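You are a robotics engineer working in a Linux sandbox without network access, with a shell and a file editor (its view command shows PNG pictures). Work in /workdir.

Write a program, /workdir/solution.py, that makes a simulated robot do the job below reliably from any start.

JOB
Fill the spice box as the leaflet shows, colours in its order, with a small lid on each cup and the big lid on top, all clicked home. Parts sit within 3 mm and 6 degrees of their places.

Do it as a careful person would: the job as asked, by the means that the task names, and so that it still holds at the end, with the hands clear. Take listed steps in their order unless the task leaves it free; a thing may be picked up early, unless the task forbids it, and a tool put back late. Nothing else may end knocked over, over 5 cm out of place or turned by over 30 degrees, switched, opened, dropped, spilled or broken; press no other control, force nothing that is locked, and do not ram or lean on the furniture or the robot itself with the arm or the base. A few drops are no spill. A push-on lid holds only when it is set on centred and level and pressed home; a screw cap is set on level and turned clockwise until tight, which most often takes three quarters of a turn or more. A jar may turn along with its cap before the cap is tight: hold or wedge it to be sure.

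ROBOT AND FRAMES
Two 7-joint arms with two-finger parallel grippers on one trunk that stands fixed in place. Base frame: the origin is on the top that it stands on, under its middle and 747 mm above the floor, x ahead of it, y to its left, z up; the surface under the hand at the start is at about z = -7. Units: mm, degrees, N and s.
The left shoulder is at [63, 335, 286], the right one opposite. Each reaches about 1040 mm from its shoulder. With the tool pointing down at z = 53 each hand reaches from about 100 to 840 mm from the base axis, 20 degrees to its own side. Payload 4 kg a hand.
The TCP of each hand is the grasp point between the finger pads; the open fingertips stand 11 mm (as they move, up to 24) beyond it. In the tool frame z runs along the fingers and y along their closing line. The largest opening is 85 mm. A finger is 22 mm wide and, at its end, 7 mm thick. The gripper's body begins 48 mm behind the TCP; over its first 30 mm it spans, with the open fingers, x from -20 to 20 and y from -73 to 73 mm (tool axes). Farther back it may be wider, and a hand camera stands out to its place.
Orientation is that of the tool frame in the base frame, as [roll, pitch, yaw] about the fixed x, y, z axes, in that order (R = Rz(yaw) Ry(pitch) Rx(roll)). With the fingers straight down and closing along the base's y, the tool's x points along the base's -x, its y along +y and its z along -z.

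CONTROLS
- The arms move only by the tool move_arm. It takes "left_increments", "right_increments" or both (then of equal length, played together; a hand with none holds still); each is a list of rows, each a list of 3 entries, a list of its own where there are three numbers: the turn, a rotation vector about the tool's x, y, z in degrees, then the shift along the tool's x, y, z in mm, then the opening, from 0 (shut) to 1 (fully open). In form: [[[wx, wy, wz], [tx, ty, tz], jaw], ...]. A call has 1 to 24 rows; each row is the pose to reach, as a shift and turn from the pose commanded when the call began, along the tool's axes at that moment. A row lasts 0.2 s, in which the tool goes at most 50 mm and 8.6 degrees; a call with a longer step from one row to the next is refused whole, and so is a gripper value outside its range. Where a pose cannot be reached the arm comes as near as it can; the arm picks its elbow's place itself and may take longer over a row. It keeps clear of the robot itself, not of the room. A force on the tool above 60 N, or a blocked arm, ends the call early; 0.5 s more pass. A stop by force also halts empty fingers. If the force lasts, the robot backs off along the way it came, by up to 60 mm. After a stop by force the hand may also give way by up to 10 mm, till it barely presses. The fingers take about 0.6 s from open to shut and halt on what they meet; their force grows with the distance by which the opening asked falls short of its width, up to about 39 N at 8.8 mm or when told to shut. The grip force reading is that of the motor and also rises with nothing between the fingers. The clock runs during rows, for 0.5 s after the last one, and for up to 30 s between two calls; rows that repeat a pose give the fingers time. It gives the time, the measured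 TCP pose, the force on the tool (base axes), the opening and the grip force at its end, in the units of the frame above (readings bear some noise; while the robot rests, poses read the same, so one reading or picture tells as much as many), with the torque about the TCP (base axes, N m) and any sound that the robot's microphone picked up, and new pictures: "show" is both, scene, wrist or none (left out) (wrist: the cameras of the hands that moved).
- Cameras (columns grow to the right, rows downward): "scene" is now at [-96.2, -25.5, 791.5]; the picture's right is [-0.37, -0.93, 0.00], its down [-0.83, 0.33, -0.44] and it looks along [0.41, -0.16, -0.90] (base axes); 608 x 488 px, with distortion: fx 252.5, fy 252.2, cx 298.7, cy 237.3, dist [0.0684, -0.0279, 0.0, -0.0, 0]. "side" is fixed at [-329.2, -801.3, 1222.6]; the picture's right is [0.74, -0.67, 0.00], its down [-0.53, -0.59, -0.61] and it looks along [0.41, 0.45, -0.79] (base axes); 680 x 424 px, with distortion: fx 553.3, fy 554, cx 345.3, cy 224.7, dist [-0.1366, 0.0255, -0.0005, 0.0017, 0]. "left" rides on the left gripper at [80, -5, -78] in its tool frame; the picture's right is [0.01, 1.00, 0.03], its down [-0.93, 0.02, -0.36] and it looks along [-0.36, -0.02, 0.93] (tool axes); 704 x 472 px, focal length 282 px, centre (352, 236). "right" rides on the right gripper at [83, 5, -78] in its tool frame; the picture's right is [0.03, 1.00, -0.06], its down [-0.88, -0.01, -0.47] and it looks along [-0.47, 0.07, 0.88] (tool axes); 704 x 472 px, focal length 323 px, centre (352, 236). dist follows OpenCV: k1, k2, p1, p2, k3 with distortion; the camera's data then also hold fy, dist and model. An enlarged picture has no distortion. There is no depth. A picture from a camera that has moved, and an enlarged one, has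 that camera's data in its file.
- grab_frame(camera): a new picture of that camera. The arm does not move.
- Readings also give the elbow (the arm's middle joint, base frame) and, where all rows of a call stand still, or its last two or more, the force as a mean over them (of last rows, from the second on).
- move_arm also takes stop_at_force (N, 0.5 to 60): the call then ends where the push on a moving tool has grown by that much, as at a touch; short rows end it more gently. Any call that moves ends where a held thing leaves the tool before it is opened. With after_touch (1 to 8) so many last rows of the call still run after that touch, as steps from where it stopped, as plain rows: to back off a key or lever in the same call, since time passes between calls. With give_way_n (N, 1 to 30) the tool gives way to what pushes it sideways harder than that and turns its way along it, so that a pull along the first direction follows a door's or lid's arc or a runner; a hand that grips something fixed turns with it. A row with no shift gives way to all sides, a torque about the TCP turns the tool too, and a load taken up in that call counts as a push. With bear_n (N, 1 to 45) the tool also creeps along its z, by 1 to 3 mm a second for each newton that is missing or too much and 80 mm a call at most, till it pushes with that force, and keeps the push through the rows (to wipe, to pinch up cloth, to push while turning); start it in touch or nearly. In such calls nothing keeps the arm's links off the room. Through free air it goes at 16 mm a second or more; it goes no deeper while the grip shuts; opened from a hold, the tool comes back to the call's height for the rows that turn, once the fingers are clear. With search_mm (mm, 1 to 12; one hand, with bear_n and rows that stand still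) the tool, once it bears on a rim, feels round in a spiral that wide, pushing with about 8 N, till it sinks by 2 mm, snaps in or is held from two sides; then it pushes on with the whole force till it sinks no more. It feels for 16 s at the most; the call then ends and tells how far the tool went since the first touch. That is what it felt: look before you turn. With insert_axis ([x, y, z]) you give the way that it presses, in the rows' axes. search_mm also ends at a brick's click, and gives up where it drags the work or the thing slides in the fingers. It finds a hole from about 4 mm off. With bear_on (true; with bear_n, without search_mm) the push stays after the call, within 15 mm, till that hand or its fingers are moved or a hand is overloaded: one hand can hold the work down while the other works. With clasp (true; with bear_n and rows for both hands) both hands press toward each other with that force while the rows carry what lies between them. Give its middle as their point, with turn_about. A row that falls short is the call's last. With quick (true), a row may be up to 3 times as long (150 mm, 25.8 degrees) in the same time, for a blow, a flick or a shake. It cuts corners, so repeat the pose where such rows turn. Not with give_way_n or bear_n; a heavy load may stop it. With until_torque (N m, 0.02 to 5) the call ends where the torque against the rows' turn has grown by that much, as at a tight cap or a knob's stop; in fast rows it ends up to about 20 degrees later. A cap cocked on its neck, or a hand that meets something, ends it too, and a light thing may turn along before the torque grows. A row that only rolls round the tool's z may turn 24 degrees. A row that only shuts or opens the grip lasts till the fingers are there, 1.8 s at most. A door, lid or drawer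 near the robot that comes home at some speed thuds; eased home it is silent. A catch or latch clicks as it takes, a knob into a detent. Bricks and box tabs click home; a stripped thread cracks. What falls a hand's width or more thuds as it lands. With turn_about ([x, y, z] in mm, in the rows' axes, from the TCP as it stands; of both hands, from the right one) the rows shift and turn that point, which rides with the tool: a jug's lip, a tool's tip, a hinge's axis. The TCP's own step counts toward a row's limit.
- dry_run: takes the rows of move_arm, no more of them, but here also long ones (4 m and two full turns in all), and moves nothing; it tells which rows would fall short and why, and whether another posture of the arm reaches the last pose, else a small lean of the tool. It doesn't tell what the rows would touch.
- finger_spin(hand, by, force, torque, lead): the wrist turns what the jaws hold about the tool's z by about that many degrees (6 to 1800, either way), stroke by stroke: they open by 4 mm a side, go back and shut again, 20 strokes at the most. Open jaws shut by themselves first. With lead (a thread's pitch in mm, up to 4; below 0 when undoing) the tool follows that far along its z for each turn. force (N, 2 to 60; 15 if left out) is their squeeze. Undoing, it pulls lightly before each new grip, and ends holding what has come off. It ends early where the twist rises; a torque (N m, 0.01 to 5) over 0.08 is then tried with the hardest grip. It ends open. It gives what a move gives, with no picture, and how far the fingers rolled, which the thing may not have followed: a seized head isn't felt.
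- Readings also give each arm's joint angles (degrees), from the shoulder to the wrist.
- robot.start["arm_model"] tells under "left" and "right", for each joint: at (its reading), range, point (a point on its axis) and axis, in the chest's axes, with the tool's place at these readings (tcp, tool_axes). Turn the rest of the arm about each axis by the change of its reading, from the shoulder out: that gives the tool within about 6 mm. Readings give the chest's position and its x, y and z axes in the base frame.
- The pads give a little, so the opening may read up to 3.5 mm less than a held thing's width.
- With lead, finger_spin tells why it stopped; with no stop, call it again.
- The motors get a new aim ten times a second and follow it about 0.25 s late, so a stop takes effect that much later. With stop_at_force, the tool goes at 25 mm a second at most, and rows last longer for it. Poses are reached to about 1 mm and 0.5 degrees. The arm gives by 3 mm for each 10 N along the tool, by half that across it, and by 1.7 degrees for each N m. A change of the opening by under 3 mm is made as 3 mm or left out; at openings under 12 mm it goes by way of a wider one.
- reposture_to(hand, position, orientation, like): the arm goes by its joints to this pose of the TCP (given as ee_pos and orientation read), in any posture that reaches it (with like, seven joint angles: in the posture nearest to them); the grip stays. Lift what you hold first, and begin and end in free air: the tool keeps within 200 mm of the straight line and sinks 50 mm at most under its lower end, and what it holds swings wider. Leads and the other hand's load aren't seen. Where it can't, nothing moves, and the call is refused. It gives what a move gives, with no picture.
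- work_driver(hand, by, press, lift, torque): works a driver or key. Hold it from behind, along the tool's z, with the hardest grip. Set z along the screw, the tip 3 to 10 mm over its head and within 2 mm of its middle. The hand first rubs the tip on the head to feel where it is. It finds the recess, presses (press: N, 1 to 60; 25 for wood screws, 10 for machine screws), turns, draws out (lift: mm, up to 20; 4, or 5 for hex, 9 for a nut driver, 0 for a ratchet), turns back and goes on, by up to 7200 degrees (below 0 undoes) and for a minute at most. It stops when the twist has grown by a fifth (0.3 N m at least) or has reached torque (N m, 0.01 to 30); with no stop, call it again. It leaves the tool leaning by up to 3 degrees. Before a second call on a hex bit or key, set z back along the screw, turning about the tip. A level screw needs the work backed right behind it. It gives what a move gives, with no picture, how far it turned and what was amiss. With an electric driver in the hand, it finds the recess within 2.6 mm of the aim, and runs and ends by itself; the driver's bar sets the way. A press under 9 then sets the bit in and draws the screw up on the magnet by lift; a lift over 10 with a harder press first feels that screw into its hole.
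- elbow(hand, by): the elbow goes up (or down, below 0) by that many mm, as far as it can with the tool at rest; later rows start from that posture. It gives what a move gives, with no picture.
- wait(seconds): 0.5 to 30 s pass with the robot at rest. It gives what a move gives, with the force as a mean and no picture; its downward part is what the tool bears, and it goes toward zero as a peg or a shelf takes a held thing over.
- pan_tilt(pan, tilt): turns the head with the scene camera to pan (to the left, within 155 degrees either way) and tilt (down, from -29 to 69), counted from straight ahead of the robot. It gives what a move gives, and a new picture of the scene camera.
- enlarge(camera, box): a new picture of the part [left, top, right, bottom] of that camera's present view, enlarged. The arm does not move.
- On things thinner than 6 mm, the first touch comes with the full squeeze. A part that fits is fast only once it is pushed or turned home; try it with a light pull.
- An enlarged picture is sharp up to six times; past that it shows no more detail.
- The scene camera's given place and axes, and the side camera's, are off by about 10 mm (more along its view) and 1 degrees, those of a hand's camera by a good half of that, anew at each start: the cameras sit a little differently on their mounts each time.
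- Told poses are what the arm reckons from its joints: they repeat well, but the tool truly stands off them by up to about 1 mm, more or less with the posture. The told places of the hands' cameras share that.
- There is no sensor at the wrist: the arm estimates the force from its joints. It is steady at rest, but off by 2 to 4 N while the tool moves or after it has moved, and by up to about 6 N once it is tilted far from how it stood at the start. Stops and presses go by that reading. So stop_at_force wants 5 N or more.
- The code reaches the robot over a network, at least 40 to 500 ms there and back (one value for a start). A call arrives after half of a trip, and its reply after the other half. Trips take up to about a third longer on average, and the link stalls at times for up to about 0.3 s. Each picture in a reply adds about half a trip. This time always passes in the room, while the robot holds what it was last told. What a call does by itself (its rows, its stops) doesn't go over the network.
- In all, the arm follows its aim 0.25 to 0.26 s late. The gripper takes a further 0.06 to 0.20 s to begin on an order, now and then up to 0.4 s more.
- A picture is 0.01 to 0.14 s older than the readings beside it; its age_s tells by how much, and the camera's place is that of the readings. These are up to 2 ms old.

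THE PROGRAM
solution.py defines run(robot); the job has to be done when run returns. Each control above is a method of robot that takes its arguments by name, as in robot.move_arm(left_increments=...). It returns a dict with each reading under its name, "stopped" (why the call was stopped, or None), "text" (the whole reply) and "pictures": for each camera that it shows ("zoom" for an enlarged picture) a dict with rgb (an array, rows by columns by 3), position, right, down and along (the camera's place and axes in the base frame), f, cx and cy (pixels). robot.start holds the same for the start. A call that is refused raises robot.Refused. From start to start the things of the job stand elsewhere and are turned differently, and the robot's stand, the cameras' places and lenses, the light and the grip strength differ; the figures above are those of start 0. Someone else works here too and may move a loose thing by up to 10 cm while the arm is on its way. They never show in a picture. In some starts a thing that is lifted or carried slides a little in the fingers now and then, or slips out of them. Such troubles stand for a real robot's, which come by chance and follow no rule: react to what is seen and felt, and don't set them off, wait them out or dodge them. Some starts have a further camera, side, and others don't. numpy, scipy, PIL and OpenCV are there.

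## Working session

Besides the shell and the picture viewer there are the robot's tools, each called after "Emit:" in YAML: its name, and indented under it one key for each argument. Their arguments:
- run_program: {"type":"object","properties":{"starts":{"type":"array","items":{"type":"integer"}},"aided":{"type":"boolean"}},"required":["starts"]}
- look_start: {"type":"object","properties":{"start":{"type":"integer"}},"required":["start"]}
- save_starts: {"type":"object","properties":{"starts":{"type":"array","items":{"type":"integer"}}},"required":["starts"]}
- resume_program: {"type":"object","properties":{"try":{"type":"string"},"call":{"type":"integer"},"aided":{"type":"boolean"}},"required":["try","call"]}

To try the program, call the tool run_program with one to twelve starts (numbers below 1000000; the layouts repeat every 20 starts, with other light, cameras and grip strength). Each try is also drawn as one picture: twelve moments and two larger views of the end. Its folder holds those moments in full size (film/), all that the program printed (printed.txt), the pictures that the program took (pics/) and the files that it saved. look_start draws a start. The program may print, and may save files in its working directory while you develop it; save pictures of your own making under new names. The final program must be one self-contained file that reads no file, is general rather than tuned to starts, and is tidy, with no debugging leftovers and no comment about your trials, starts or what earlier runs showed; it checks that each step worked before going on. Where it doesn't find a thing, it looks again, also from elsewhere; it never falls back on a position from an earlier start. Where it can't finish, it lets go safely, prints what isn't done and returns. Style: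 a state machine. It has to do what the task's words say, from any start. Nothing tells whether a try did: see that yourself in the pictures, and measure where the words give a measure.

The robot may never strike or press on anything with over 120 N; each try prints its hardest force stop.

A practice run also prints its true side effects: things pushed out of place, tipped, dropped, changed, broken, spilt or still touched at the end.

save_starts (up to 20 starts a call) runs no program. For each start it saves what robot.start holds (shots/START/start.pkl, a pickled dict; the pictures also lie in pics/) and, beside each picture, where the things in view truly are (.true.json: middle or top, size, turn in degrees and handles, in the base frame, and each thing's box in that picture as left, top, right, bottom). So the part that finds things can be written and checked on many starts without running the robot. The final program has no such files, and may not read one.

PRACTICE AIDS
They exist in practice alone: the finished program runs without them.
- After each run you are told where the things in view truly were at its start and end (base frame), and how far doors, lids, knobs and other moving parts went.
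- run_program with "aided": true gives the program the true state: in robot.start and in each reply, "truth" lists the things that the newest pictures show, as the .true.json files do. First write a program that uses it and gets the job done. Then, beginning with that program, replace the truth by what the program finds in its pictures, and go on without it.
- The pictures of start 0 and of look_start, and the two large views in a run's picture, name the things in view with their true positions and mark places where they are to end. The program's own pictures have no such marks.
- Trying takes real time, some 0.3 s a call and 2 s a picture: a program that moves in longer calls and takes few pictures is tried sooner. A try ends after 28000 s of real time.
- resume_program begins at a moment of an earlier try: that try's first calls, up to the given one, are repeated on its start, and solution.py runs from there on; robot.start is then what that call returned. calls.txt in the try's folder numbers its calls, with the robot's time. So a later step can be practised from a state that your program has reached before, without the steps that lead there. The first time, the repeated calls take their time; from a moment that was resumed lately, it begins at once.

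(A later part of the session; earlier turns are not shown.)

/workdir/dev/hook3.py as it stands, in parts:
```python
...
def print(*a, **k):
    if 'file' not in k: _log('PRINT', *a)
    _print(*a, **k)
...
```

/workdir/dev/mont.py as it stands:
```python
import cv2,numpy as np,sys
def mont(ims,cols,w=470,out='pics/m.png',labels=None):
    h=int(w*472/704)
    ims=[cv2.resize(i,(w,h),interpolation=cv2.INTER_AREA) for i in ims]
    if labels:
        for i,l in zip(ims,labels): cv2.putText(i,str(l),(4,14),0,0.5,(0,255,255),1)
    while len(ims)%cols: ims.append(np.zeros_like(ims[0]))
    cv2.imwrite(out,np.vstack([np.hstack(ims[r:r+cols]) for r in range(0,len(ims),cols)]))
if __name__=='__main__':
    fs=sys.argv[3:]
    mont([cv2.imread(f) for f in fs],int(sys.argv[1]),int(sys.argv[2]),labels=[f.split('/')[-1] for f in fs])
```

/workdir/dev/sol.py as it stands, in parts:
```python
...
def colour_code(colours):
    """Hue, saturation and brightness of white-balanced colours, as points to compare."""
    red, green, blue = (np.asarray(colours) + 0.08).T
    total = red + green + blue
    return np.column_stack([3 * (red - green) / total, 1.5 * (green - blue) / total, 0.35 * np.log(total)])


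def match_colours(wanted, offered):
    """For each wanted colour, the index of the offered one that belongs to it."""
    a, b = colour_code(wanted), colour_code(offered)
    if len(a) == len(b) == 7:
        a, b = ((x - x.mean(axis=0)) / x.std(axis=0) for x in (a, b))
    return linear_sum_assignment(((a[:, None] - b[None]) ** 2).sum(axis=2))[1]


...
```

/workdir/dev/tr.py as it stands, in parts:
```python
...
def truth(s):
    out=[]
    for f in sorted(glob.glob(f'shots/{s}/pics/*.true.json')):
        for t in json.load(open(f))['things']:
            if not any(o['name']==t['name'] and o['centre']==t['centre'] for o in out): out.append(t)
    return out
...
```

Emit:
run_program:
  starts: [20,21,22,23,24,25,26,27,28,29]
  aided: true

```text
start 20: the program ran to its end; ended at 665 s after 434 calls; force stops 0; side effects: none; picture: runs/013_start20/film.png
truly, at the start (base frame, mm): round spice box middle [214.0, -113.0, 26.0], turned 100.0 degrees; mustard cup middle [324.0, 261.0, 16.0], turned 170.0 degrees; chilli cup middle [403.0, 76.0, 16.0], turned 169.0 degrees; fennel cup middle [148.0, 133.0, 13.0], turned 126.0 degrees; split gram cup middle [383.0, 184.0, 16.0], turned 46.0 degrees; cumin cup middle [239.0, 125.0, 16.0], turned 36.0 degrees; turmeric cup middle [311.0, 157.0, 16.0], turned 103.0 degrees; lentil cup middle [306.0, 78.0, 16.0], turned -102.0 degrees; small clear lid middle [213.0, -314.0, 8.0], turned 95.0 degrees; small clear lid middle [287.0, -319.0, 8.0], turned -92.0 degrees; small clear lid middle [420.0, -92.0, 5.0], turned 89.0 degrees; small clear lid middle [188.0, -395.0, 8.0], turned -49.0 degrees; small clear lid middle [273.0, -402.0, 8.0], turned 65.0 degrees; small clear lid middle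 [353.0, -361.0, 8.0], turned -150.0 degrees; small clear lid middle [193.0, -458.0, 8.0], turned -17.0 degrees; big window lid middle [326.0, -527.0, 13.0], turned 109.0 degrees
truly, at the end (base frame, mm): round spice box middle [214.0, -113.0, 26.0], turned 100.0 degrees; mustard cup middle [214.0, -113.0, 16.0], turned 113.0 degrees; chilli cup middle [269.0, -115.0, 16.0], turned 165.0 degrees; fennel cup middle [244.0, -67.0, 16.0], turned 102.0 degrees; split gram cup middle [189.0, -65.0, 16.0], turned -2.0 degrees; cumin cup middle [161.0, -110.0, 16.0], turned 3.0 degrees; turmeric cup middle [186.0, -158.0, 16.0], turned 94.0 degrees; lentil cup middle [240.0, -160.0, 16.0], turned -118.0 degrees; small clear lid middle [214.0, -113.0, 43.0], turned 55.0 degrees; small clear lid middle [269.0, -115.0, 43.0], turned -48.0 degrees; small clear lid middle [189.0, -65.0, 43.0], turned 66.0 degrees; small clear lid middle [161.0, -110.0, 43.0], turned 44.0 degrees; small clear lid middle [186.0, -158.0, 43.0], turned 152.0 degrees; small clear lid middle [244.0, -67.0, 43.0], turned -110.0 degrees; small clear lid middle [240.0, -160.0, 43.0], turned 70.0 degrees; big window lid middle [214.0, -113.0, 70.0], turned -160.0 degrees
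pick: the small lid is not where it was
The spice box is filled and closed.

start 21: the program ran to its end; ended at 524 s after 371 calls; force stops 0; side effects: none; picture: runs/013_start21/film.png
truly, at the start (base frame, mm): round spice box middle [303.0, -77.0, 32.0], turned -86.0 degrees; cumin cup middle [162.0, 143.0, 22.0], turned -74.0 degrees; fennel cup middle [349.0, 182.0, 22.0], turned 4.0 degrees; mustard cup middle [270.0, 327.0, 22.0], turned -18.0 degrees; split gram cup middle [344.0, 270.0, 22.0], turned -112.0 degrees; chilli cup middle [278.0, 115.0, 22.0], turned -97.0 degrees; turmeric cup middle [180.0, 342.0, 22.0], turned -32.0 degrees; lentil cup middle [274.0, 226.0, 22.0], turned 69.0 degrees; small clear lid middle [189.0, -247.0, 14.0], turned 173.0 degrees; small clear lid middle [292.0, -229.0, 14.0], turned 41.0 degrees; small clear lid middle [367.0, -220.0, 14.0], turned 166.0 degrees; small clear lid middle [223.0, -321.0, 14.0], turned 177.0 degrees; small clear lid middle [294.0, -319.0, 14.0], turned -43.0 degrees; small clear lid middle [371.0, -301.0, 14.0], turned 63.0 degrees; small clear lid middle [195.0, -385.0, 14.0], turned 102.0 degrees; big window lid middle [351.0, -445.0, 18.0], turned 32.0 degrees
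truly, at the end (base frame, mm): round spice box middle [303.0, -77.0, 32.0], turned -86.0 degrees; cumin cup middle [304.0, -77.0, 22.0], turned -105.0 degrees; fennel cup middle [360.0, -73.0, 22.0], turned 8.0 degrees; mustard cup middle [329.0, -26.0, 22.0], turned -85.0 degrees; split gram cup middle [272.0, -29.0, 22.0], turned -160.0 degrees; chilli cup middle [246.0, -81.0, 22.0], turned -123.0 degrees; turmeric cup middle [278.0, -128.0, 22.0], turned 35.0 degrees; lentil cup middle [334.0, -125.0, 22.0], turned 37.0 degrees; small clear lid middle [329.0, -26.0, 50.0], turned 123.0 degrees; small clear lid middle [360.0, -73.0, 50.0], turned 70.0 degrees; small clear lid middle [334.0, -125.0, 50.0], turned -132.0 degrees; small clear lid middle [272.0, -29.0, 50.0], turned 179.0 degrees; small clear lid middle [246.0, -81.0, 50.0], turned 38.0 degrees; small clear lid middle [304.0, -77.0, 50.0], turned 89.0 degrees; small clear lid middle [278.0, -128.0, 50.0], turned 167.0 degrees; big window lid middle [303.0, -77.0, 78.0], turned 100.0 degrees
The spice box is filled and closed.

start 22: the program ran to its end; ended at 665 s after 422 calls; force stops 0; side effects: none; picture: runs/013_start22/film.png
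truly, at the start (base frame, mm): round spice box middle [326.0, 51.0, 26.0], turned -113.0 degrees; cumin cup middle [192.0, -282.0, 16.0], turned 73.0 degrees; fennel cup middle [266.0, 497.0, 16.0], turned -46.0 degrees; mustard cup middle [353.0, 251.0, 16.0], turned 148.0 degrees; split gram cup middle [465.0, 365.0, 16.0], turned -172.0 degrees; lentil cup middle [363.0, 469.0, 16.0], turned -44.0 degrees; chilli cup middle [364.0, 333.0, 16.0], turned 178.0 degrees; turmeric cup middle [438.0, 275.0, 16.0], turned 29.0 degrees; small clear lid middle [193.0, -142.0, 8.0], turned -163.0 degrees; small clear lid middle [287.0, -135.0, 8.0], turned -41.0 degrees; small clear lid middle [379.0, -140.0, 8.0], turned 138.0 degrees; small clear lid middle [197.0, -215.0, 8.0], turned 43.0 degrees; small clear lid middle [277.0, -205.0, 8.0], turned -168.0 degrees; small clear lid middle [398.0, -212.0, 8.0], turned 108.0 degrees; small clear lid middle [259.0, 342.0, 8.0], turned -49.0 degrees; big window lid middle [314.0, -337.0, 12.0], turned -104.0 degrees
truly, at the end (base frame, mm): round spice box middle [326.0, 51.0, 26.0], turned -113.0 degrees; cumin cup middle [326.0, 50.0, 16.0], turned 30.0 degrees; fennel cup middle [381.0, 46.0, 16.0], turned -112.0 degrees; mustard cup middle [358.0, 96.0, 16.0], turned 125.0 degrees; split gram cup middle [303.0, 101.0, 16.0], turned 140.0 degrees; lentil cup middle [271.0, 56.0, 16.0], turned -107.0 degrees; chilli cup middle [293.0, 7.0, 16.0], turned 123.0 degrees; turmeric cup middle [348.0, 1.0, 16.0], turned -12.0 degrees; small clear lid middle [381.0, 46.0, 43.0], turned -116.0 degrees; small clear lid middle [293.0, 7.0, 43.0], turned -76.0 degrees; small clear lid middle [348.0, 1.0, 43.0], turned 148.0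 degrees; small clear lid middle [271.0, 56.0, 43.0], turned 82.0 degrees; small clear lid middle [303.0, 101.0, 43.0], turned -143.0 degrees; small clear lid middle [358.0, 96.0, 43.0], turned 128.0 degrees; small clear lid middle [326.0, 50.0, 43.0], turned -98.0 degrees; big window lid middle [326.0, 51.0, 70.0], turned -48.0 degrees
pick: the fingers shut to 0.0 mm and so have missed the knob
The spice box is filled and closed.

start 23: the program ran to its end; ended at 590 s after 395 calls; force stops 0; side effects: none; picture: runs/013_start23/film.png
truly, at the start (base frame, mm): round spice box middle [281.0, 4.0, 32.0], turned 163.0 degrees; fennel cup middle [318.0, 377.0, 22.0], turned -138.0 degrees; turmeric cup middle [391.0, 216.0, 22.0], turned 24.0 degrees; mustard cup middle [391.0, 321.0, 22.0], turned 108.0 degrees; split gram cup middle [442.0, 60.0, 18.0], turned -73.0 degrees; lentil cup middle [302.0, 269.0, 22.0], turned -97.0 degrees; cumin cup middle [207.0, 252.0, 22.0], turned 179.0 degrees; chilli cup middle [215.0, 431.0, 22.0], turned -11.0 degrees; small clear lid middle [231.0, -231.0, 14.0], turned 136.0 degrees; small clear lid middle [321.0, -200.0, 14.0], turned 62.0 degrees; small clear lid middle [392.0, -220.0, 14.0], turned 155.0 degrees; small clear lid middle [238.0, -305.0, 14.0], turned -18.0 degrees; small clear lid middle [301.0, -268.0, 14.0], turned -86.0 degrees; small clear lid middle [392.0, -286.0, 14.0], turned 54.0 degrees; small clear lid middle [253.0, -378.0, 14.0], turned 96.0 degrees; big window lid middle [386.0, -418.0, 19.0], turned -44.0 degrees
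truly, at the end (base frame, mm): round spice box middle [281.0, 4.0, 32.0], turned 163.0 degrees; fennel cup middle [281.0, 4.0, 22.0], turned 156.0 degrees; turmeric cup middle [334.0, 5.0, 22.0], turned -7.0 degrees; mustard cup middle [307.0, 50.0, 22.0], turned 61.0 degrees; split gram cup middle [254.0, 51.0, 22.0], turned -55.0 degrees; lentil cup middle [229.0, 4.0, 22.0], turned -130.0 degrees; cumin cup middle [256.0, -41.0, 22.0], turned 144.0 degrees; chilli cup middle [308.0, -40.0, 22.0], turned -100.0 degrees; small clear lid middle [308.0, -40.0, 48.0], turned 108.0 degrees; small clear lid middle [229.0, 4.0, 48.0], turned 78.0 degrees; small clear lid middle [281.0, 4.0, 48.0], turned 158.0 degrees; small clear lid middle [307.0, 50.0, 48.0], turned 8.0 degrees; small clear lid middle [334.0, 5.0, 48.0], turned -38.0 degrees; small clear lid middle [256.0, -41.0, 48.0], turned 58.0 degrees; small clear lid middle [254.0, 51.0, 48.0], turned 173.0 degrees; big window lid middle [281.0, 4.0, 74.0], turned 27.0 degrees
The spice box is filled and closed.

start 24: the program ran to its end; ended at 600 s after 373 calls; force stops 0; side effects: none; picture: runs/013_start24/film.png
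truly, at the start (base frame, mm): round spice box middle [434.0, 84.0, 29.0], turned 88.0 degrees; fennel cup middle [225.0, 395.0, 14.0], turned -133.0 degrees; turmeric cup middle [505.0, 306.0, 18.0], turned -53.0 degrees; mustard cup middle [337.0, 335.0, 18.0], turned 140.0 degrees; split gram cup middle [422.0, 355.0, 18.0], turned -8.0 degrees; lentil cup middle [406.0, 289.0, 18.0], turned 59.0 degrees; cumin cup middle [501.0, 394.0, 18.0], turned -8.0 degrees; chilli cup middle [423.0, 444.0, 18.0], turned 106.0 degrees; small clear lid middle [241.0, -107.0, 9.0], turned 146.0 degrees; small clear lid middle [333.0, -105.0, 9.0], turned 137.0 degrees; small clear lid middle [425.0, -108.0, 9.0], turned -108.0 degrees; small clear lid middle [255.0, -199.0, 9.0], turned 8.0 degrees; small clear lid middle [329.0, -182.0, 9.0], turned 35.0 degrees; small clear lid middle [396.0, -177.0, 9.0], turned 33.0 degrees; small clear lid middle [241.0, -268.0, 9.0], turned -45.0 degrees; big window lid middle [369.0, -318.0, 14.0], turned 174.0 degrees
truly, at the end (base frame, mm): round spice box middle [435.0, 84.0, 29.0], turned 88.0 degrees; fennel cup middle [434.0, 84.0, 18.0], turned 173.0 degrees; turmeric cup middle [492.0, 80.0, 18.0], turned -65.0 degrees; mustard cup middle [467.0, 132.0, 18.0], turned 128.0 degrees; split gram cup middle [410.0, 137.0, 18.0], turned -87.0 degrees; lentil cup middle [377.0, 89.0, 18.0], turned 43.0 degrees; cumin cup middle [402.0, 36.0, 18.0], turned -57.0 degrees; chilli cup middle [459.0, 32.0, 18.0], turned 38.0 degrees; small clear lid middle [434.0, 84.0, 47.0], turned 180.0 degrees; small clear lid middle [410.0, 137.0, 47.0], turned 151.0 degrees; small clear lid middle [377.0, 89.0, 47.0], turned -85.0 degrees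; small clear lid middle [459.0, 32.0, 47.0], turned 26.0 degrees; small clear lid middle [402.0, 36.0, 47.0], turned 27.0 degrees; small clear lid middle [467.0, 132.0, 47.0], turned 18.0 degrees; small clear lid middle [492.0, 80.0, 47.0], turned -2.0 degrees; big window lid middle [435.0, 84.0, 75.0], turned -140.0 degrees
The spice box is filled and closed.

start 25: the program ran to its end; ended at 590 s after 417 calls; force stops 0; side effects: none; picture: runs/013_start25/film.png
truly, at the start (base frame, mm): round spice box middle [369.0, 8.0, 25.0], turned -74.0 degrees; cumin cup middle [358.0, 397.0, 15.0], turned 141.0 degrees; fennel cup middle [317.0, 235.0, 15.0], turned 157.0 degrees; mustard cup middle [174.0, 416.0, 11.0], turned 11.0 degrees; split gram cup middle [424.0, 223.0, 15.0], turned 32.0 degrees; chilli cup middle [322.0, -236.0, 15.0], turned -19.0 degrees; turmeric cup middle [345.0, 294.0, 15.0], turned -81.0 degrees; lentil cup middle [231.0, 332.0, 15.0], turned -96.0 degrees; small clear lid middle [240.0, -158.0, 7.0], turned 133.0 degrees; small clear lid middle [340.0, -159.0, 7.0], turned -74.0 degrees; small clear lid middle [428.0, -154.0, 7.0], turned -37.0 degrees; small clear lid middle [216.0, -231.0, 7.0], turned 70.0 degrees; small clear lid middle [429.0, -240.0, 7.0], turned 0.0 degrees; small clear lid middle [420.0, 317.0, 7.0], turned -46.0 degrees; small clear lid middle [195.0, -333.0, 7.0], turned -114.0 degrees; big window lid middle [366.0, -361.0, 11.0], turned -26.0 degrees
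truly, at the end (base frame, mm): round spice box middle [369.0, 8.0, 25.0], turned -74.0 degrees; cumin cup middle [370.0, 7.0, 15.0], turned 83.0 degrees; fennel cup middle [425.0, 6.0, 15.0], turned 90.0 degrees; mustard cup middle [398.0, 54.0, 15.0], turned -66.0 degrees; split gram cup middle [343.0, 57.0, 15.0], turned 4.0 degrees; chilli cup middle [313.0, 9.0, 15.0], turned -31.0 degrees; turmeric cup middle [340.0, -41.0, 15.0], turned -142.0 degrees; lentil cup middle [396.0, -41.0, 15.0], turned -146.0 degrees; small clear lid middle [340.0, -41.0, 42.0], turned 90.0 degrees; small clear lid middle [396.0, -41.0, 42.0], turned -128.0 degrees; small clear lid middle [343.0, 57.0, 42.0], turned -29.0 degrees; small clear lid middle [370.0, 7.0, 42.0], turned 98.0 degrees; small clear lid middle [313.0, 9.0, 42.0], turned -21.0 degrees; small clear lid middle [425.0, 6.0, 42.0], turned -71.0 degrees; small clear lid middle [398.0, 54.0, 42.0], turned -179.0 degrees; big window lid middle [369.0, 8.0, 69.0], turned 27.0 degrees
pick: the small lid is not where it was
The spice box is filled and closed.

start 26: the program ran to its end; ended at 603 s after 385 calls; force stops 0; side effects: none; picture: runs/013_start26/film.png
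truly, at the start (base frame, mm): round spice box middle [357.0, -47.0, 28.0], turned -106.0 degrees; cumin cup middle [327.0, 374.0, 18.0], turned -152.0 degrees; fennel cup middle [186.0, -285.0, 18.0], turned 35.0 degrees; lentil cup middle [417.0, 123.0, 18.0], turned 19.0 degrees; split gram cup middle [402.0, 195.0, 18.0], turned -124.0 degrees; turmeric cup middle [170.0, -359.0, 18.0], turned 99.0 degrees; mustard cup middle [208.0, -196.0, 18.0], turned 88.0 degrees; chilli cup middle [317.0, 264.0, 18.0], turned -148.0 degrees; small clear lid middle [239.0, 219.0, 10.0], turned 82.0 degrees; small clear lid middle [303.0, -210.0, 10.0], turned -7.0 degrees; small clear lid middle [407.0, 306.0, 10.0], turned 123.0 degrees; small clear lid middle [373.0, -248.0, 10.0], turned 161.0 degrees; small clear lid middle [285.0, -294.0, 10.0], turned -104.0 degrees; small clear lid middle [364.0, -323.0, 10.0], turned 81.0 degrees; small clear lid middle [242.0, 334.0, 10.0], turned -83.0 degrees; big window lid middle [276.0, -438.0, 15.0], turned 83.0 degrees
truly, at the end (base frame, mm): round spice box middle [357.0, -46.0, 28.0], turned -106.0 degrees; cumin cup middle [356.0, -47.0, 18.0], turned 148.0 degrees; fennel cup middle [412.0, -53.0, 18.0], turned -8.0 degrees; lentil cup middle [390.0, -1.0, 18.0], turned 12.0 degrees; split gram cup middle [335.0, 5.0, 18.0], turned -100.0 degrees; turmeric cup middle [302.0, -41.0, 18.0], turned 33.0 degrees; mustard cup middle [325.0, -92.0, 18.0], turned 105.0 degrees; chilli cup middle [378.0, -96.0, 18.0], turned 173.0 degrees; small clear lid middle [412.0, -53.0, 45.0], turned 68.0 degrees; small clear lid middle [356.0, -47.0, 45.0], turned 7.0 degrees; small clear lid middle [325.0, -92.0, 45.0], turned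 69.0 degrees; small clear lid middle [390.0, -1.0, 45.0], turned 177.0 degrees; small clear lid middle [378.0, -96.0, 45.0], turned -87.0 degrees; small clear lid middle [335.0, 5.0, 45.0], turned 160.0 degrees; small clear lid middle [302.0, -41.0, 45.0], turned -126.0 degrees; big window lid middle [357.0, -46.0, 72.0], turned 154.0 degrees
The spice box is filled and closed.

start 27: the program ran to its end; ended at 693 s after 397 calls; force stops 0; side effects: none; picture: runs/013_start27/film.png
truly, at the start (base frame, mm): round spice box middle [275.0, -70.0, 32.0], turned 41.0 degrees; cumin cup middle [367.0, 258.0, 21.0], turned 159.0 degrees; fennel cup middle [33.0, 166.0, 17.0], turned -67.0 degrees; mustard cup middle [303.0, 284.0, 21.0], turned -174.0 degrees; split gram cup middle [308.0, 123.0, 21.0], turned 164.0 degrees; chilli cup middle [395.0, 167.0, 21.0], turned 60.0 degrees; turmeric cup middle [416.0, -251.0, 21.0], turned -70.0 degrees; lentil cup middle [242.0, 343.0, 21.0], turned 92.0 degrees; small clear lid middle [224.0, -267.0, 13.0], turned -47.0 degrees; small clear lid middle [325.0, -264.0, 13.0], turned -5.0 degrees; small clear lid middle [320.0, 190.0, 13.0], turned 56.0 degrees; small clear lid middle [239.0, -338.0, 13.0], turned 76.0 degrees; small clear lid middle [307.0, -345.0, 13.0], turned 150.0 degrees; small clear lid middle [437.0, -324.0, 13.0], turned 139.0 degrees; small clear lid middle [246.0, -406.0, 13.0], turned -173.0 degrees; big window lid middle [378.0, -459.0, 17.0], turned -124.0 degrees
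truly, at the end (base frame, mm): round spice box middle [275.0, -70.0, 32.0], turned 41.0 degrees; cumin cup middle [275.0, -70.0, 22.0], turned 110.0 degrees; fennel cup middle [333.0, -67.0, 22.0], turned -175.0 degrees; mustard cup middle [303.0, -18.0, 22.0], turned 112.0 degrees; split gram cup middle [243.0, -21.0, 22.0], turned 141.0 degrees; chilli cup middle [216.0, -72.0, 22.0], turned 32.0 degrees; turmeric cup middle [249.0, -122.0, 22.0], turned -49.0 degrees; lentil cup middle [308.0, -119.0, 22.0], turned 72.0 degrees; small clear lid middle [303.0, -18.0, 51.0], turned -57.0 degrees; small clear lid middle [333.0, -67.0, 51.0], turned 10.0 degrees; small clear lid middle [243.0, -21.0, 51.0], turned 68.0 degrees; small clear lid middle [275.0, -70.0, 51.0], turned 74.0 degrees; small clear lid middle [216.0, -72.0, 51.0], turned -132.0 degrees; small clear lid middle [308.0, -119.0, 51.0], turned 163.0 degrees; small clear lid middle [249.0, -122.0, 51.0], turned -102.0 degrees; big window lid middle [275.0, -70.0, 79.0], turned -52.0 degrees
The spice box is filled and closed.

start 28: the program ran to its end; ended at 533 s after 371 calls; force stops 0; side effects: none; picture: runs/013_start28/film.png
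truly, at the start (base frame, mm): round spice box middle [280.0, 24.0, 28.0], turned -25.0 degrees; fennel cup middle [455.0, 252.0, 17.0], turned -49.0 degrees; chilli cup middle [284.0, 242.0, 17.0], turned -31.0 degrees; turmeric cup middle [357.0, 376.0, 17.0], turned 3.0 degrees; split gram cup middle [243.0, 458.0, 17.0], turned -50.0 degrees; cumin cup middle [375.0, 293.0, 17.0], turned 95.0 degrees; mustard cup middle [285.0, -331.0, 17.0], turned -33.0 degrees; lentil cup middle [435.0, 368.0, 17.0], turned -74.0 degrees; small clear lid middle [269.0, -147.0, 8.0], turned 154.0 degrees; small clear lid middle [377.0, -164.0, 8.0], turned -135.0 degrees; small clear lid middle [457.0, 87.0, 4.0], turned -99.0 degrees; small clear lid middle [277.0, -247.0, 8.0], turned -76.0 degrees; small clear lid middle [348.0, -231.0, 8.0], turned 154.0 degrees; small clear lid middle [449.0, -224.0, 8.0], turned -131.0 degrees; small clear lid middle [376.0, 199.0, 8.0], turned -91.0 degrees; big window lid middle [416.0, -381.0, 13.0], turned -92.0 degrees
truly, at the end (base frame, mm): round spice box middle [281.0, 25.0, 28.0], turned -25.0 degrees; fennel cup middle [279.0, 25.0, 17.0], turned -92.0 degrees; chilli cup middle [339.0, 26.0, 17.0], turned -77.0 degrees; turmeric cup middle [308.0, 75.0, 17.0], turned -81.0 degrees; split gram cup middle [250.0, 75.0, 17.0], turned -139.0 degrees; cumin cup middle [223.0, 22.0, 17.0], turned 54.0 degrees; mustard cup middle [252.0, -27.0, 17.0], turned 25.0 degrees; lentil cup middle [312.0, -26.0, 17.0], turned -135.0 degrees; small clear lid middle [308.0, 75.0, 46.0], turned 144.0 degrees; small clear lid middle [312.0, -26.0, 46.0], turned -133.0 degrees; small clear lid middle [279.0, 25.0, 46.0], turned -121.0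 degrees; small clear lid middle [223.0, 22.0, 46.0], turned -54.0 degrees; small clear lid middle [339.0, 26.0, 46.0], turned 142.0 degrees; small clear lid middle [252.0, -27.0, 46.0], turned -77.0 degrees; small clear lid middle [250.0, 75.0, 46.0], turned -122.0 degrees; big window lid middle [281.0, 25.0, 75.0], turned -25.0 degrees
The spice box is filled and closed.

start 29: the program ran to its end; ended at 594 s after 378 calls; force stops 0; side effects: none; picture: runs/013_start29/film.png
truly, at the start (base frame, mm): round spice box middle [332.0, 15.0, 32.0], turned -11.0 degrees; cumin cup middle [478.0, 241.0, 23.0], turned -100.0 degrees; fennel cup middle [379.0, 202.0, 23.0], turned -27.0 degrees; mustard cup middle [221.0, 393.0, 19.0], turned 115.0 degrees; split gram cup middle [456.0, 335.0, 23.0], turned -90.0 degrees; chilli cup middle [307.0, 225.0, 23.0], turned -12.0 degrees; turmeric cup middle [394.0, 388.0, 23.0], turned -8.0 degrees; lentil cup middle [400.0, 290.0, 23.0], turned -177.0 degrees; small clear lid middle [270.0, -159.0, 15.0], turned 7.0 degrees; small clear lid middle [336.0, -163.0, 15.0], turned -58.0 degrees; small clear lid middle [450.0, -176.0, 15.0], turned -63.0 degrees; small clear lid middle [229.0, -252.0, 15.0], turned 95.0 degrees; small clear lid middle [348.0, -250.0, 15.0], turned 122.0 degrees; small clear lid middle [410.0, -262.0, 15.0], turned -180.0 degrees; small clear lid middle [243.0, -316.0, 15.0], turned 49.0 degrees; big window lid middle [375.0, -383.0, 19.0], turned -8.0 degrees
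truly, at the end (base frame, mm): round spice box middle [332.0, 16.0, 32.0], turned -11.0 degrees; cumin cup middle [332.0, 16.0, 23.0], turned -137.0 degrees; fennel cup middle [385.0, 11.0, 23.0], turned -40.0 degrees; mustard cup middle [362.0, 59.0, 23.0], turned 52.0 degrees; split gram cup middle [310.0, 63.0, 23.0], turned -138.0 degrees; chilli cup middle [280.0, 20.0, 23.0], turned -20.0 degrees; turmeric cup middle [302.0, -29.0, 23.0], turned -74.0 degrees; lentil cup middle [355.0, -32.0, 23.0], turned 139.0 degrees; small clear lid middle [362.0, 59.0, 49.0], turned -13.0 degrees; small clear lid middle [302.0, -29.0, 49.0], turned -53.0 degrees; small clear lid middle [355.0, -32.0, 49.0], turned -62.0 degrees; small clear lid middle [332.0, 16.0, 49.0], turned 120.0 degrees; small clear lid middle [280.0, 20.0, 49.0], turned 134.0 degrees; small clear lid middle [385.0, 11.0, 49.0], turned -175.0 degrees; small clear lid middle [310.0, 63.0, 49.0], turned 76.0 degrees; big window lid middle [332.0, 16.0, 74.0], turned 53.0 degrees
The spice box is filled and closed.
```

```bash
cd /workdir; ls runs/013_start27 runs/013_start27/film | tr '\n' ' '; cat dev/tr.py; ls shots/5 shots/5/pics | tr '\n' ' '; du -sh shots
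```

```text
runs/013_start27: calls.txt film film.png log.txt meta.pkl pics printed.txt solution.py  runs/013_start27/film: 00_0s.png 01_30s.png 02_54s.png 03_92s.png 04_118s.png 05_171s.png 06_221s.png 07_276s.png 08_346s.png 09_476s.png 10_587s.png 11_693s.png import json,pickle,glob
def truth(s):
    out=[]
    for f in sorted(glob.glob(f'shots/{s}/pics/*.true.json')):
        for t in json.load(open(f))['things']:
            if not any(o['name']==t['name'] and o['centre']==t['centre'] for o in out): out.append(t)
    return out
if __name__=='__main__':
  for s in range(20):
    d=pickle.load(open(f'shots/{s}/start.pkl','rb'))
    T=truth(s)
    print(s,len(T),d['left_ee_pos'],d['left_orientation'],d['right_ee_pos'],d['right_orientation'],d['head pan, tilt'],list(d['pictures']), [ (p['f'],p['rgb'].shape) for p in d['pictures'].values()])
    for t in T: print('    ',t['name'],t['centre'],t['size'],t['foot_top_z'],t['yaw'],t['tilt'])
shots/5: pics start.pkl  shots/5/pics: 000_left.json 000_left.png 000_left.true.json 000_right.json 000_right.png 000_right.true.json 000_scene.json 000_scene.png 000_scene.true.json 000_side.json 000_side.png 000_side.true.json 213M	shots
```

Emit:
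save_starts:
  starts: [40,41,42,43,44,45,46,47,48,49,50,51,52,53,54,55,56,57,58,59]

```text
shots/40: start.pkl, pics/000_scene.true.json, pics/000_right.true.json, pics/000_left.true.json, pics/000_side.true.json
shots/41: start.pkl, pics/000_scene.true.json, pics/000_right.true.json, pics/000_left.true.json, pics/000_side.true.json
shots/42: start.pkl, pics/000_scene.true.json, pics/000_right.true.json, pics/000_left.true.json, pics/000_side.true.json
shots/43: start.pkl, pics/000_scene.true.json, pics/000_right.true.json, pics/000_left.true.json, pics/000_side.true.json
shots/44: start.pkl, pics/000_scene.true.json, pics/000_right.true.json, pics/000_left.true.json, pics/000_side.true.json
shots/45: start.pkl, pics/000_scene.true.json, pics/000_right.true.json, pics/000_left.true.json, pics/000_side.true.json
shots/46: start.pkl, pics/000_scene.true.json, pics/000_right.true.json, pics/000_left.true.json, pics/000_side.true.json
shots/47: start.pkl, pics/000_scene.true.json, pics/000_right.true.json, pics/000_left.true.json, pics/000_side.true.json
shots/48: start.pkl, pics/000_scene.true.json, pics/000_right.true.json, pics/000_left.true.json, pics/000_side.true.json
shots/49: start.pkl, pics/000_scene.true.json, pics/000_right.true.json, pics/000_left.true.json, pics/000_side.true.json
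shots/50: start.pkl, pics/000_scene.true.json, pics/000_right.true.json, pics/000_left.true.json, pics/000_side.true.json
shots/51: start.pkl, pics/000_scene.true.json, pics/000_right.true.json, pics/000_left.true.json, pics/000_side.true.json
shots/52: start.pkl, pics/000_scene.true.json, pics/000_right.true.json, pics/000_left.true.json, pics/000_side.true.json
shots/53: start.pkl, pics/000_scene.true.json, pics/000_right.true.json, pics/000_left.true.json, pics/000_side.true.json
shots/54: start.pkl, pics/000_scene.true.json, pics/000_right.true.json, pics/000_left.true.json, pics/000_side.true.json
shots/55: start.pkl, pics/000_scene.true.json, pics/000_right.true.json, pics/000_left.true.json, pics/000_side.true.json
shots/56: start.pkl, pics/000_scene.true.json, pics/000_right.true.json, pics/000_left.true.json, pics/000_side.true.json
shots/57: start.pkl, pics/000_scene.true.json, pics/000_right.true.json, pics/000_left.true.json, pics/000_side.true.json
shots/58: start.pkl, pics/000_scene.true.json, pics/000_right.true.json, pics/000_left.true.json, pics/000_side.true.json
shots/59: start.pkl, pics/000_scene.true.json, pics/000_right.true.json, pics/000_left.true.json, pics/000_side.true.json
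```

Emit:
save_starts:
  starts: [60,61,62,63,64,65,66,67,68,69,70,71,72,73,74,75,76,77,78,79]

```text
shots/60: start.pkl, pics/000_scene.true.json, pics/000_right.true.json, pics/000_left.true.json, pics/000_side.true.json
shots/61: start.pkl, pics/000_scene.true.json, pics/000_right.true.json, pics/000_left.true.json, pics/000_side.true.json
shots/62: start.pkl, pics/000_scene.true.json, pics/000_right.true.json, pics/000_left.true.json, pics/000_side.true.json
shots/63: start.pkl, pics/000_scene.true.json, pics/000_right.true.json, pics/000_left.true.json, pics/000_side.true.json
shots/64: start.pkl, pics/000_scene.true.json, pics/000_right.true.json, pics/000_left.true.json, pics/000_side.true.json
shots/65: start.pkl, pics/000_scene.true.json, pics/000_right.true.json, pics/000_left.true.json, pics/000_side.true.json
shots/66: start.pkl, pics/000_scene.true.json, pics/000_right.true.json, pics/000_left.true.json, pics/000_side.true.json
shots/67: start.pkl, pics/000_scene.true.json, pics/000_right.true.json, pics/000_left.true.json, pics/000_side.true.json
shots/68: start.pkl, pics/000_scene.true.json, pics/000_right.true.json, pics/000_left.true.json, pics/000_side.true.json
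shots/69: start.pkl, pics/000_scene.true.json, pics/000_right.true.json, pics/000_left.true.json, pics/000_side.true.json
shots/70: start.pkl, pics/000_scene.true.json, pics/000_right.true.json, pics/000_left.true.json, pics/000_side.true.json
shots/71: start.pkl, pics/000_scene.true.json, pics/000_right.true.json, pics/000_left.true.json, pics/000_side.true.json
shots/72: start.pkl, pics/000_scene.true.json, pics/000_right.true.json, pics/000_left.true.json, pics/000_side.true.json
shots/73: start.pkl, pics/000_scene.true.json, pics/000_right.true.json, pics/000_left.true.json, pics/000_side.true.json
shots/74: start.pkl, pics/000_scene.true.json, pics/000_right.true.json, pics/000_left.true.json, pics/000_side.true.json
shots/75: start.pkl, pics/000_scene.true.json, pics/000_right.true.json, pics/000_left.true.json, pics/000_side.true.json
shots/76: start.pkl, pics/000_scene.true.json, pics/000_right.true.json, pics/000_left.true.json, pics/000_side.true.json
shots/77: start.pkl, pics/000_scene.true.json, pics/000_right.true.json, pics/000_left.true.json, pics/000_side.true.json
shots/78: start.pkl, pics/000_scene.true.json, pics/000_right.true.json, pics/000_left.true.json, pics/000_side.true.json
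shots/79: start.pkl, pics/000_scene.true.json, pics/000_right.true.json, pics/000_left.true.json, pics/000_side.true.json
```

Emit:
save_starts:
  starts: [80,81,82,83,84,85,86,87,88,89,90,91,92,93,94,95,96,97,98,99]

```text
shots/80: start.pkl, pics/000_scene.true.json, pics/000_right.true.json, pics/000_left.true.json, pics/000_side.true.json
shots/81: start.pkl, pics/000_scene.true.json, pics/000_right.true.json, pics/000_left.true.json, pics/000_side.true.json
shots/82: start.pkl, pics/000_scene.true.json, pics/000_right.true.json, pics/000_left.true.json, pics/000_side.true.json
shots/83: start.pkl, pics/000_scene.true.json, pics/000_right.true.json, pics/000_left.true.json, pics/000_side.true.json
shots/84: start.pkl, pics/000_scene.true.json, pics/000_right.true.json, pics/000_left.true.json, pics/000_side.true.json
shots/85: start.pkl, pics/000_scene.true.json, pics/000_right.true.json, pics/000_left.true.json, pics/000_side.true.json
shots/86: start.pkl, pics/000_scene.true.json, pics/000_right.true.json, pics/000_left.true.json, pics/000_side.true.json
shots/87: start.pkl, pics/000_scene.true.json, pics/000_right.true.json, pics/000_left.true.json, pics/000_side.true.json
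shots/88: start.pkl, pics/000_scene.true.json, pics/000_right.true.json, pics/000_left.true.json, pics/000_side.true.json
shots/89: start.pkl, pics/000_scene.true.json, pics/000_right.true.json, pics/000_left.true.json, pics/000_side.true.json
shots/90: start.pkl, pics/000_scene.true.json, pics/000_right.true.json, pics/000_left.true.json, pics/000_side.true.json
shots/91: start.pkl, pics/000_scene.true.json, pics/000_right.true.json, pics/000_left.true.json, pics/000_side.true.json
shots/92: start.pkl, pics/000_scene.true.json, pics/000_right.true.json, pics/000_left.true.json, pics/000_side.true.json
shots/93: start.pkl, pics/000_scene.true.json, pics/000_right.true.json, pics/000_left.true.json, pics/000_side.true.json
shots/94: start.pkl, pics/000_scene.true.json, pics/000_right.true.json, pics/000_left.true.json, pics/000_side.true.json
shots/95: start.pkl, pics/000_scene.true.json, pics/000_right.true.json, pics/000_left.true.json, pics/000_side.true.json
shots/96: start.pkl, pics/000_scene.true.json, pics/000_right.true.json, pics/000_left.true.json, pics/000_side.true.json
shots/97: start.pkl, pics/000_scene.true.json, pics/000_right.true.json, pics/000_left.true.json, pics/000_side.true.json
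shots/98: start.pkl, pics/000_scene.true.json, pics/000_right.true.json, pics/000_left.true.json, pics/000_side.true.json
shots/99: start.pkl, pics/000_scene.true.json, pics/000_right.true.json, pics/000_left.true.json, pics/000_side.true.json
```

Emit:
save_starts:
  starts: [100,101,102,103,104,105,106,107,108,109,110,111,112,113,114,115,116,117,118,119]

```text
shots/100: start.pkl, pics/000_scene.true.json, pics/000_right.true.json, pics/000_left.true.json, pics/000_side.true.json
shots/101: start.pkl, pics/000_scene.true.json, pics/000_right.true.json, pics/000_left.true.json, pics/000_side.true.json
shots/102: start.pkl, pics/000_scene.true.json, pics/000_right.true.json, pics/000_left.true.json, pics/000_side.true.json
shots/103: start.pkl, pics/000_scene.true.json, pics/000_right.true.json, pics/000_left.true.json, pics/000_side.true.json
shots/104: start.pkl, pics/000_scene.true.json, pics/000_right.true.json, pics/000_left.true.json, pics/000_side.true.json
shots/105: start.pkl, pics/000_scene.true.json, pics/000_right.true.json, pics/000_left.true.json, pics/000_side.true.json
shots/106: start.pkl, pics/000_scene.true.json, pics/000_right.true.json, pics/000_left.true.json, pics/000_side.true.json
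shots/107: start.pkl, pics/000_scene.true.json, pics/000_right.true.json, pics/000_left.true.json, pics/000_side.true.json
shots/108: start.pkl, pics/000_scene.true.json, pics/000_right.true.json, pics/000_left.true.json, pics/000_side.true.json
shots/109: start.pkl, pics/000_scene.true.json, pics/000_right.true.json, pics/000_left.true.json, pics/000_side.true.json
shots/110: start.pkl, pics/000_scene.true.json, pics/000_right.true.json, pics/000_left.true.json, pics/000_side.true.json
shots/111: start.pkl, pics/000_scene.true.json, pics/000_right.true.json, pics/000_left.true.json, pics/000_side.true.json
shots/112: start.pkl, pics/000_scene.true.json, pics/000_right.true.json, pics/000_left.true.json, pics/000_side.true.json
shots/113: start.pkl, pics/000_scene.true.json, pics/000_right.true.json, pics/000_left.true.json, pics/000_side.true.json
shots/114: start.pkl, pics/000_scene.true.json, pics/000_right.true.json, pics/000_left.true.json, pics/000_side.true.json
shots/115: start.pkl, pics/000_scene.true.json, pics/000_right.true.json, pics/000_left.true.json, pics/000_side.true.json
shots/116: start.pkl, pics/000_scene.true.json, pics/000_right.true.json, pics/000_left.true.json, pics/000_side.true.json
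shots/117: start.pkl, pics/000_scene.true.json, pics/000_right.true.json, pics/000_left.true.json, pics/000_side.true.json
shots/118: start.pkl, pics/000_scene.true.json, pics/000_right.true.json, pics/000_left.true.json, pics/000_side.true.json
shots/119: start.pkl, pics/000_scene.true.json, pics/000_right.true.json, pics/000_left.true.json, pics/000_side.true.json
```

Emit:
save_starts:
  starts: [120,121,122,123,124,125,126,127,128,129,130,131,132,133,134,135,136,137,138,139]

```text
shots/120: start.pkl, pics/000_scene.true.json, pics/000_right.true.json, pics/000_left.true.json, pics/000_side.true.json
shots/121: start.pkl, pics/000_scene.true.json, pics/000_right.true.json, pics/000_left.true.json, pics/000_side.true.json
shots/122: start.pkl, pics/000_scene.true.json, pics/000_right.true.json, pics/000_left.true.json, pics/000_side.true.json
shots/123: start.pkl, pics/000_scene.true.json, pics/000_right.true.json, pics/000_left.true.json, pics/000_side.true.json
shots/124: start.pkl, pics/000_scene.true.json, pics/000_right.true.json, pics/000_left.true.json, pics/000_side.true.json
shots/125: start.pkl, pics/000_scene.true.json, pics/000_right.true.json, pics/000_left.true.json, pics/000_side.true.json
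shots/126: start.pkl, pics/000_scene.true.json, pics/000_right.true.json, pics/000_left.true.json, pics/000_side.true.json
shots/127: start.pkl, pics/000_scene.true.json, pics/000_right.true.json, pics/000_left.true.json, pics/000_side.true.json
shots/128: start.pkl, pics/000_scene.true.json, pics/000_right.true.json, pics/000_left.true.json, pics/000_side.true.json
shots/129: start.pkl, pics/000_scene.true.json, pics/000_right.true.json, pics/000_left.true.json, pics/000_side.true.json
shots/130: start.pkl, pics/000_scene.true.json, pics/000_right.true.json, pics/000_left.true.json, pics/000_side.true.json
shots/131: start.pkl, pics/000_scene.true.json, pics/000_right.true.json, pics/000_left.true.json, pics/000_side.true.json
shots/132: start.pkl, pics/000_scene.true.json, pics/000_right.true.json, pics/000_left.true.json, pics/000_side.true.json
shots/133: start.pkl, pics/000_scene.true.json, pics/000_right.true.json, pics/000_left.true.json, pics/000_side.true.json
shots/134: start.pkl, pics/000_scene.true.json, pics/000_right.true.json, pics/000_left.true.json, pics/000_side.true.json
shots/135: start.pkl, pics/000_scene.true.json, pics/000_right.true.json, pics/000_left.true.json, pics/000_side.true.json
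shots/136: start.pkl, pics/000_scene.true.json, pics/000_right.true.json, pics/000_left.true.json, pics/000_side.true.json
shots/137: start.pkl, pics/000_scene.true.json, pics/000_right.true.json, pics/000_left.true.json, pics/000_side.true.json
shots/138: start.pkl, pics/000_scene.true.json, pics/000_right.true.json, pics/000_left.true.json, pics/000_side.true.json
shots/139: start.pkl, pics/000_scene.true.json, pics/000_right.true.json, pics/000_left.true.json, pics/000_side.true.json
```

```bash
cd /workdir; cat > dev/scatter.py <<'E'
import sys; sys.path.insert(0,'dev')
from tr import truth
import numpy as np, cv2, os
im=np.full((800,1400,3),255,'u1'); P=lambda x,y:(int(700-y),int(650-x))
for x in range(-100,700,100): cv2.line(im,P(x,700),P(x,-700),(220,220,220)); cv2.putText(im,str(x),P(x,690),0,.4,(0,0,0))
for y in range(-600,700,100): cv2.line(im,P(-150,y),P(650,y),(220,220,220)); cv2.putText(im,str(y),P(-140,y),0,.4,(0,0,0))
for c in ((0,0),(60,335),(60,-335)): cv2.circle(im,P(*c),55,(0,0,0),2)
names=set()
for s in sorted(map(int,os.listdir('shots'))):
    T=truth(s)
    if len(T)!=16: print(s,len(T),end='; ')
    for t in T:
        names.add(t['name']); x,y,_=t['centre']
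        if t['tilt']>1: print('tilt',s,t['name'],t['tilt'],t['centre'])
        col=(0,0,255) if 'cup' in t['name'] else (255,0,0) if 'small' in t['name'] else (0,150,0) if 'big' in t['name'] else (0,0,0)
        cv2.circle(im,P(x,y),3,col,-1)
        if x<135 or x>520 or abs(y)>540 or (col==(0,150,0) and y>-280): cv2.putText(im,str(s),P(x,y-4),0,.4,col)
print(names); cv2.imwrite('pics/m.png',im)
E
python3 dev/scatter.py
```

```text
{'lentil cup', 'round spice box', 'turmeric cup', 'small clear lid', 'fennel cup', 'split gram cup', 'chilli cup', 'cumin cup', 'mustard cup', 'big window lid'}
```

View /workdir/pics/m.png

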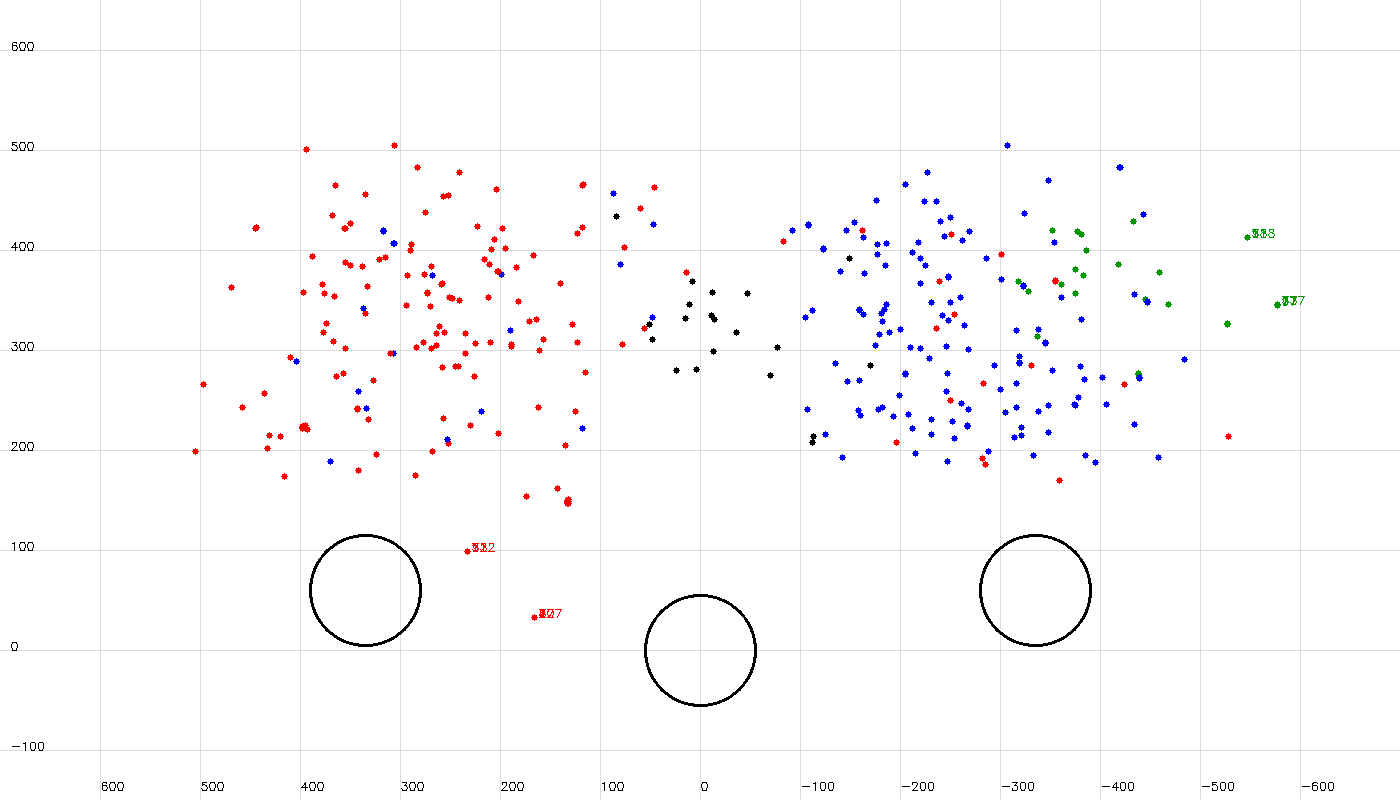

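```bash
cd /workdir; cat > dev/col.py <<'E'
from common import *
import re,itertools
P=np.array(list(itertools.permutations(range(7))))
def margin(a,b):
    a,b=colour_code(a),colour_code(b)
    a,b=((x-x.mean(0))/x.std(0) for x in (a,b))
    C=((a[:,None]-b[None])**2).sum(2); c=C[np.arange(7),P].sum(1); o=np.argsort(c)
    return c[o[0]],c[o[1]]-c[o[0]]
rows=[];out=[]
for f in sorted(glob.glob('/workdir/runs/01[1-9]_*/log.txt')+glob.glob('/workdir/runs/02*/log.txt')):
    L=[[eval(x) for x in l.split('colours ')[1].split('|')] for l in open(f) if '  colours ' in l]
    if len(L)<2 or len(L[1][0])<7: continue
    out.append('%s pl %.1f/%.1f cup %.1f/%.1f'%(f.split('/')[-2][9:],*margin(*L[0][:2]),*margin(*L[1][:2])))
    cups=np.array(L[1][0])[np.argsort(L[1][2])]; leaf=np.array(L[1][1])
    o=np.argsort(colour_code(leaf)[:,0]); rows.append(np.vstack([leaf[o],[[1,1,1]],cups[o]]))
    one=[match_colours([c],leaf)[0] for c in cups]
    if one!=list(range(7)): out[-1]+=' single'+str(sum(np.array(one)!=np.arange(7)))
print(' | '.join(out))
im=(np.clip(np.array(rows),0,1)*255).astype('u1').transpose(1,0,2)[...,::-1]
cv2.imwrite('/workdir/pics/m.png',cv2.resize(im,None,fx=25,fy=22,interpolation=0))
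E
cd dev; python3 col.py; cd ..; python3 dev/events.py runs/013_* | grep -E "^runs|inhand.* -[3-9]\.|lost|tilt [2-9]" | tr '\n' ' '; for r in runs/012* runs/013*; do echo -n "${r:14} "; awk '/ scale /{n++} n==1 && / part /{match($0,/\] [0-9]+ \[\(/); printf "%s ", substr($0,RSTART+2,RLENGTH-5)} END{print ""}' $r/log.txt; done
```

```text
10 pl 0.3/4.5 cup 0.7/3.9 single1 | 17 pl 0.3/4.4 cup 1.5/3.6 single2 | 9 pl 0.3/4.6 cup 0.4/4.5 | 11 pl 0.3/4.2 cup 0.5/4.1 | 12 pl 0.3/4.4 cup 0.4/4.1 single2 | 13 pl 0.2/4.4 cup 0.4/4.1 single1 | 14 pl 0.7/4.3 cup 0.5/4.3 single2 | 15 pl 0.4/4.5 cup 0.5/4.1 single1 | 16 pl 0.4/4.5 cup 0.3/4.4 | 18 pl 0.3/4.6 cup 0.3/4.2 single1 | 19 pl 0.3/4.3 cup 0.4/3.9 single2 | 20 pl 0.3/4.1 cup 1.1/2.8 | 21 pl 0.4/4.4 cup 1.6/2.5 single2 | 22 pl 0.4/4.7 cup 0.3/4.4 single1 | 23 pl 0.5/4.4 cup 0.5/3.6 | 24 pl 0.4/4.5 cup 0.6/3.5 single1 | 25 pl 0.4/4.4 cup 0.6/4.0 single1 | 26 pl 0.4/4.3 cup 0.9/4.3 single2 | 27 pl 0.3/4.7 cup 0.9/3.9 single1 | 28 pl 0.5/4.6 cup 0.6/3.8 single2 | 29 pl 0.3/4.5 cup 0.7/4.1 single2
runs/013_start20 runs/013_start21 runs/013_start22 runs/013_start23 runs/013_start24     inhand 240 small lid [ 0.2 -0.4 -5.2] tilt 1 runs/013_start25 runs/013_start26 runs/013_start27     inhand 356 closed cup [-0.3 -0.7  1.2] tilt 2 runs/013_start28     inhand 274 small lid [-1.   0.3 -3. ] tilt 0 runs/013_start29 11 13 6 5 5 5 4 4 12 10 9 8 8 7 6 6 
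12 8 8 7 7 7 7 7 11 9 8 8 8 7 5 7 
13 9 7 6 6 5 5 5 13 12 10 9 8 7 6 7 
14 9 9 8 7 6 5 5 11 10 7 7 6 4 3 7 
15 11 11 9 9 8 6 6 10 10 9 8 8 6 4 7 
16 11 9 8 6 6 6 5 13 10 10 10 7 7 5 6 
18 8 6 6 6 6 5 5 9 9 8 7 5 4 2 3 
19 7 7 6 5 5 4 2 10 9 9 9 8 8 5 7 
20 7 7 7 5 4 4 3 11 10 9 9 8 7 5 6 
21 8 7 7 6 5 5 5 11 11 10 8 7 7 6 5 
22 10 8 6 6 5 5 4 11 10 10 9 8 5 4 6 
23 9 6 6 5 4 4 2 9 9 9 8 7 7 6 6 
24 9 9 8 6 5 5 5 13 11 10 10 10 5 5 9 
25 10 10 9 8 8 5 5 11 7 6 6 6 5 4 7 
26 11 11 7 7 6 5 4 13 9 9 8 4 4 1 6 
27 10 9 7 6 4 4 4 9 9 8 7 6 6 4 6 
28 7 7 6 5 5 5 4 11 10 9 9 7 7 5 7 
29 11 9 8 8 6 5 5 10 9 8 8 8 6 6 7 
```

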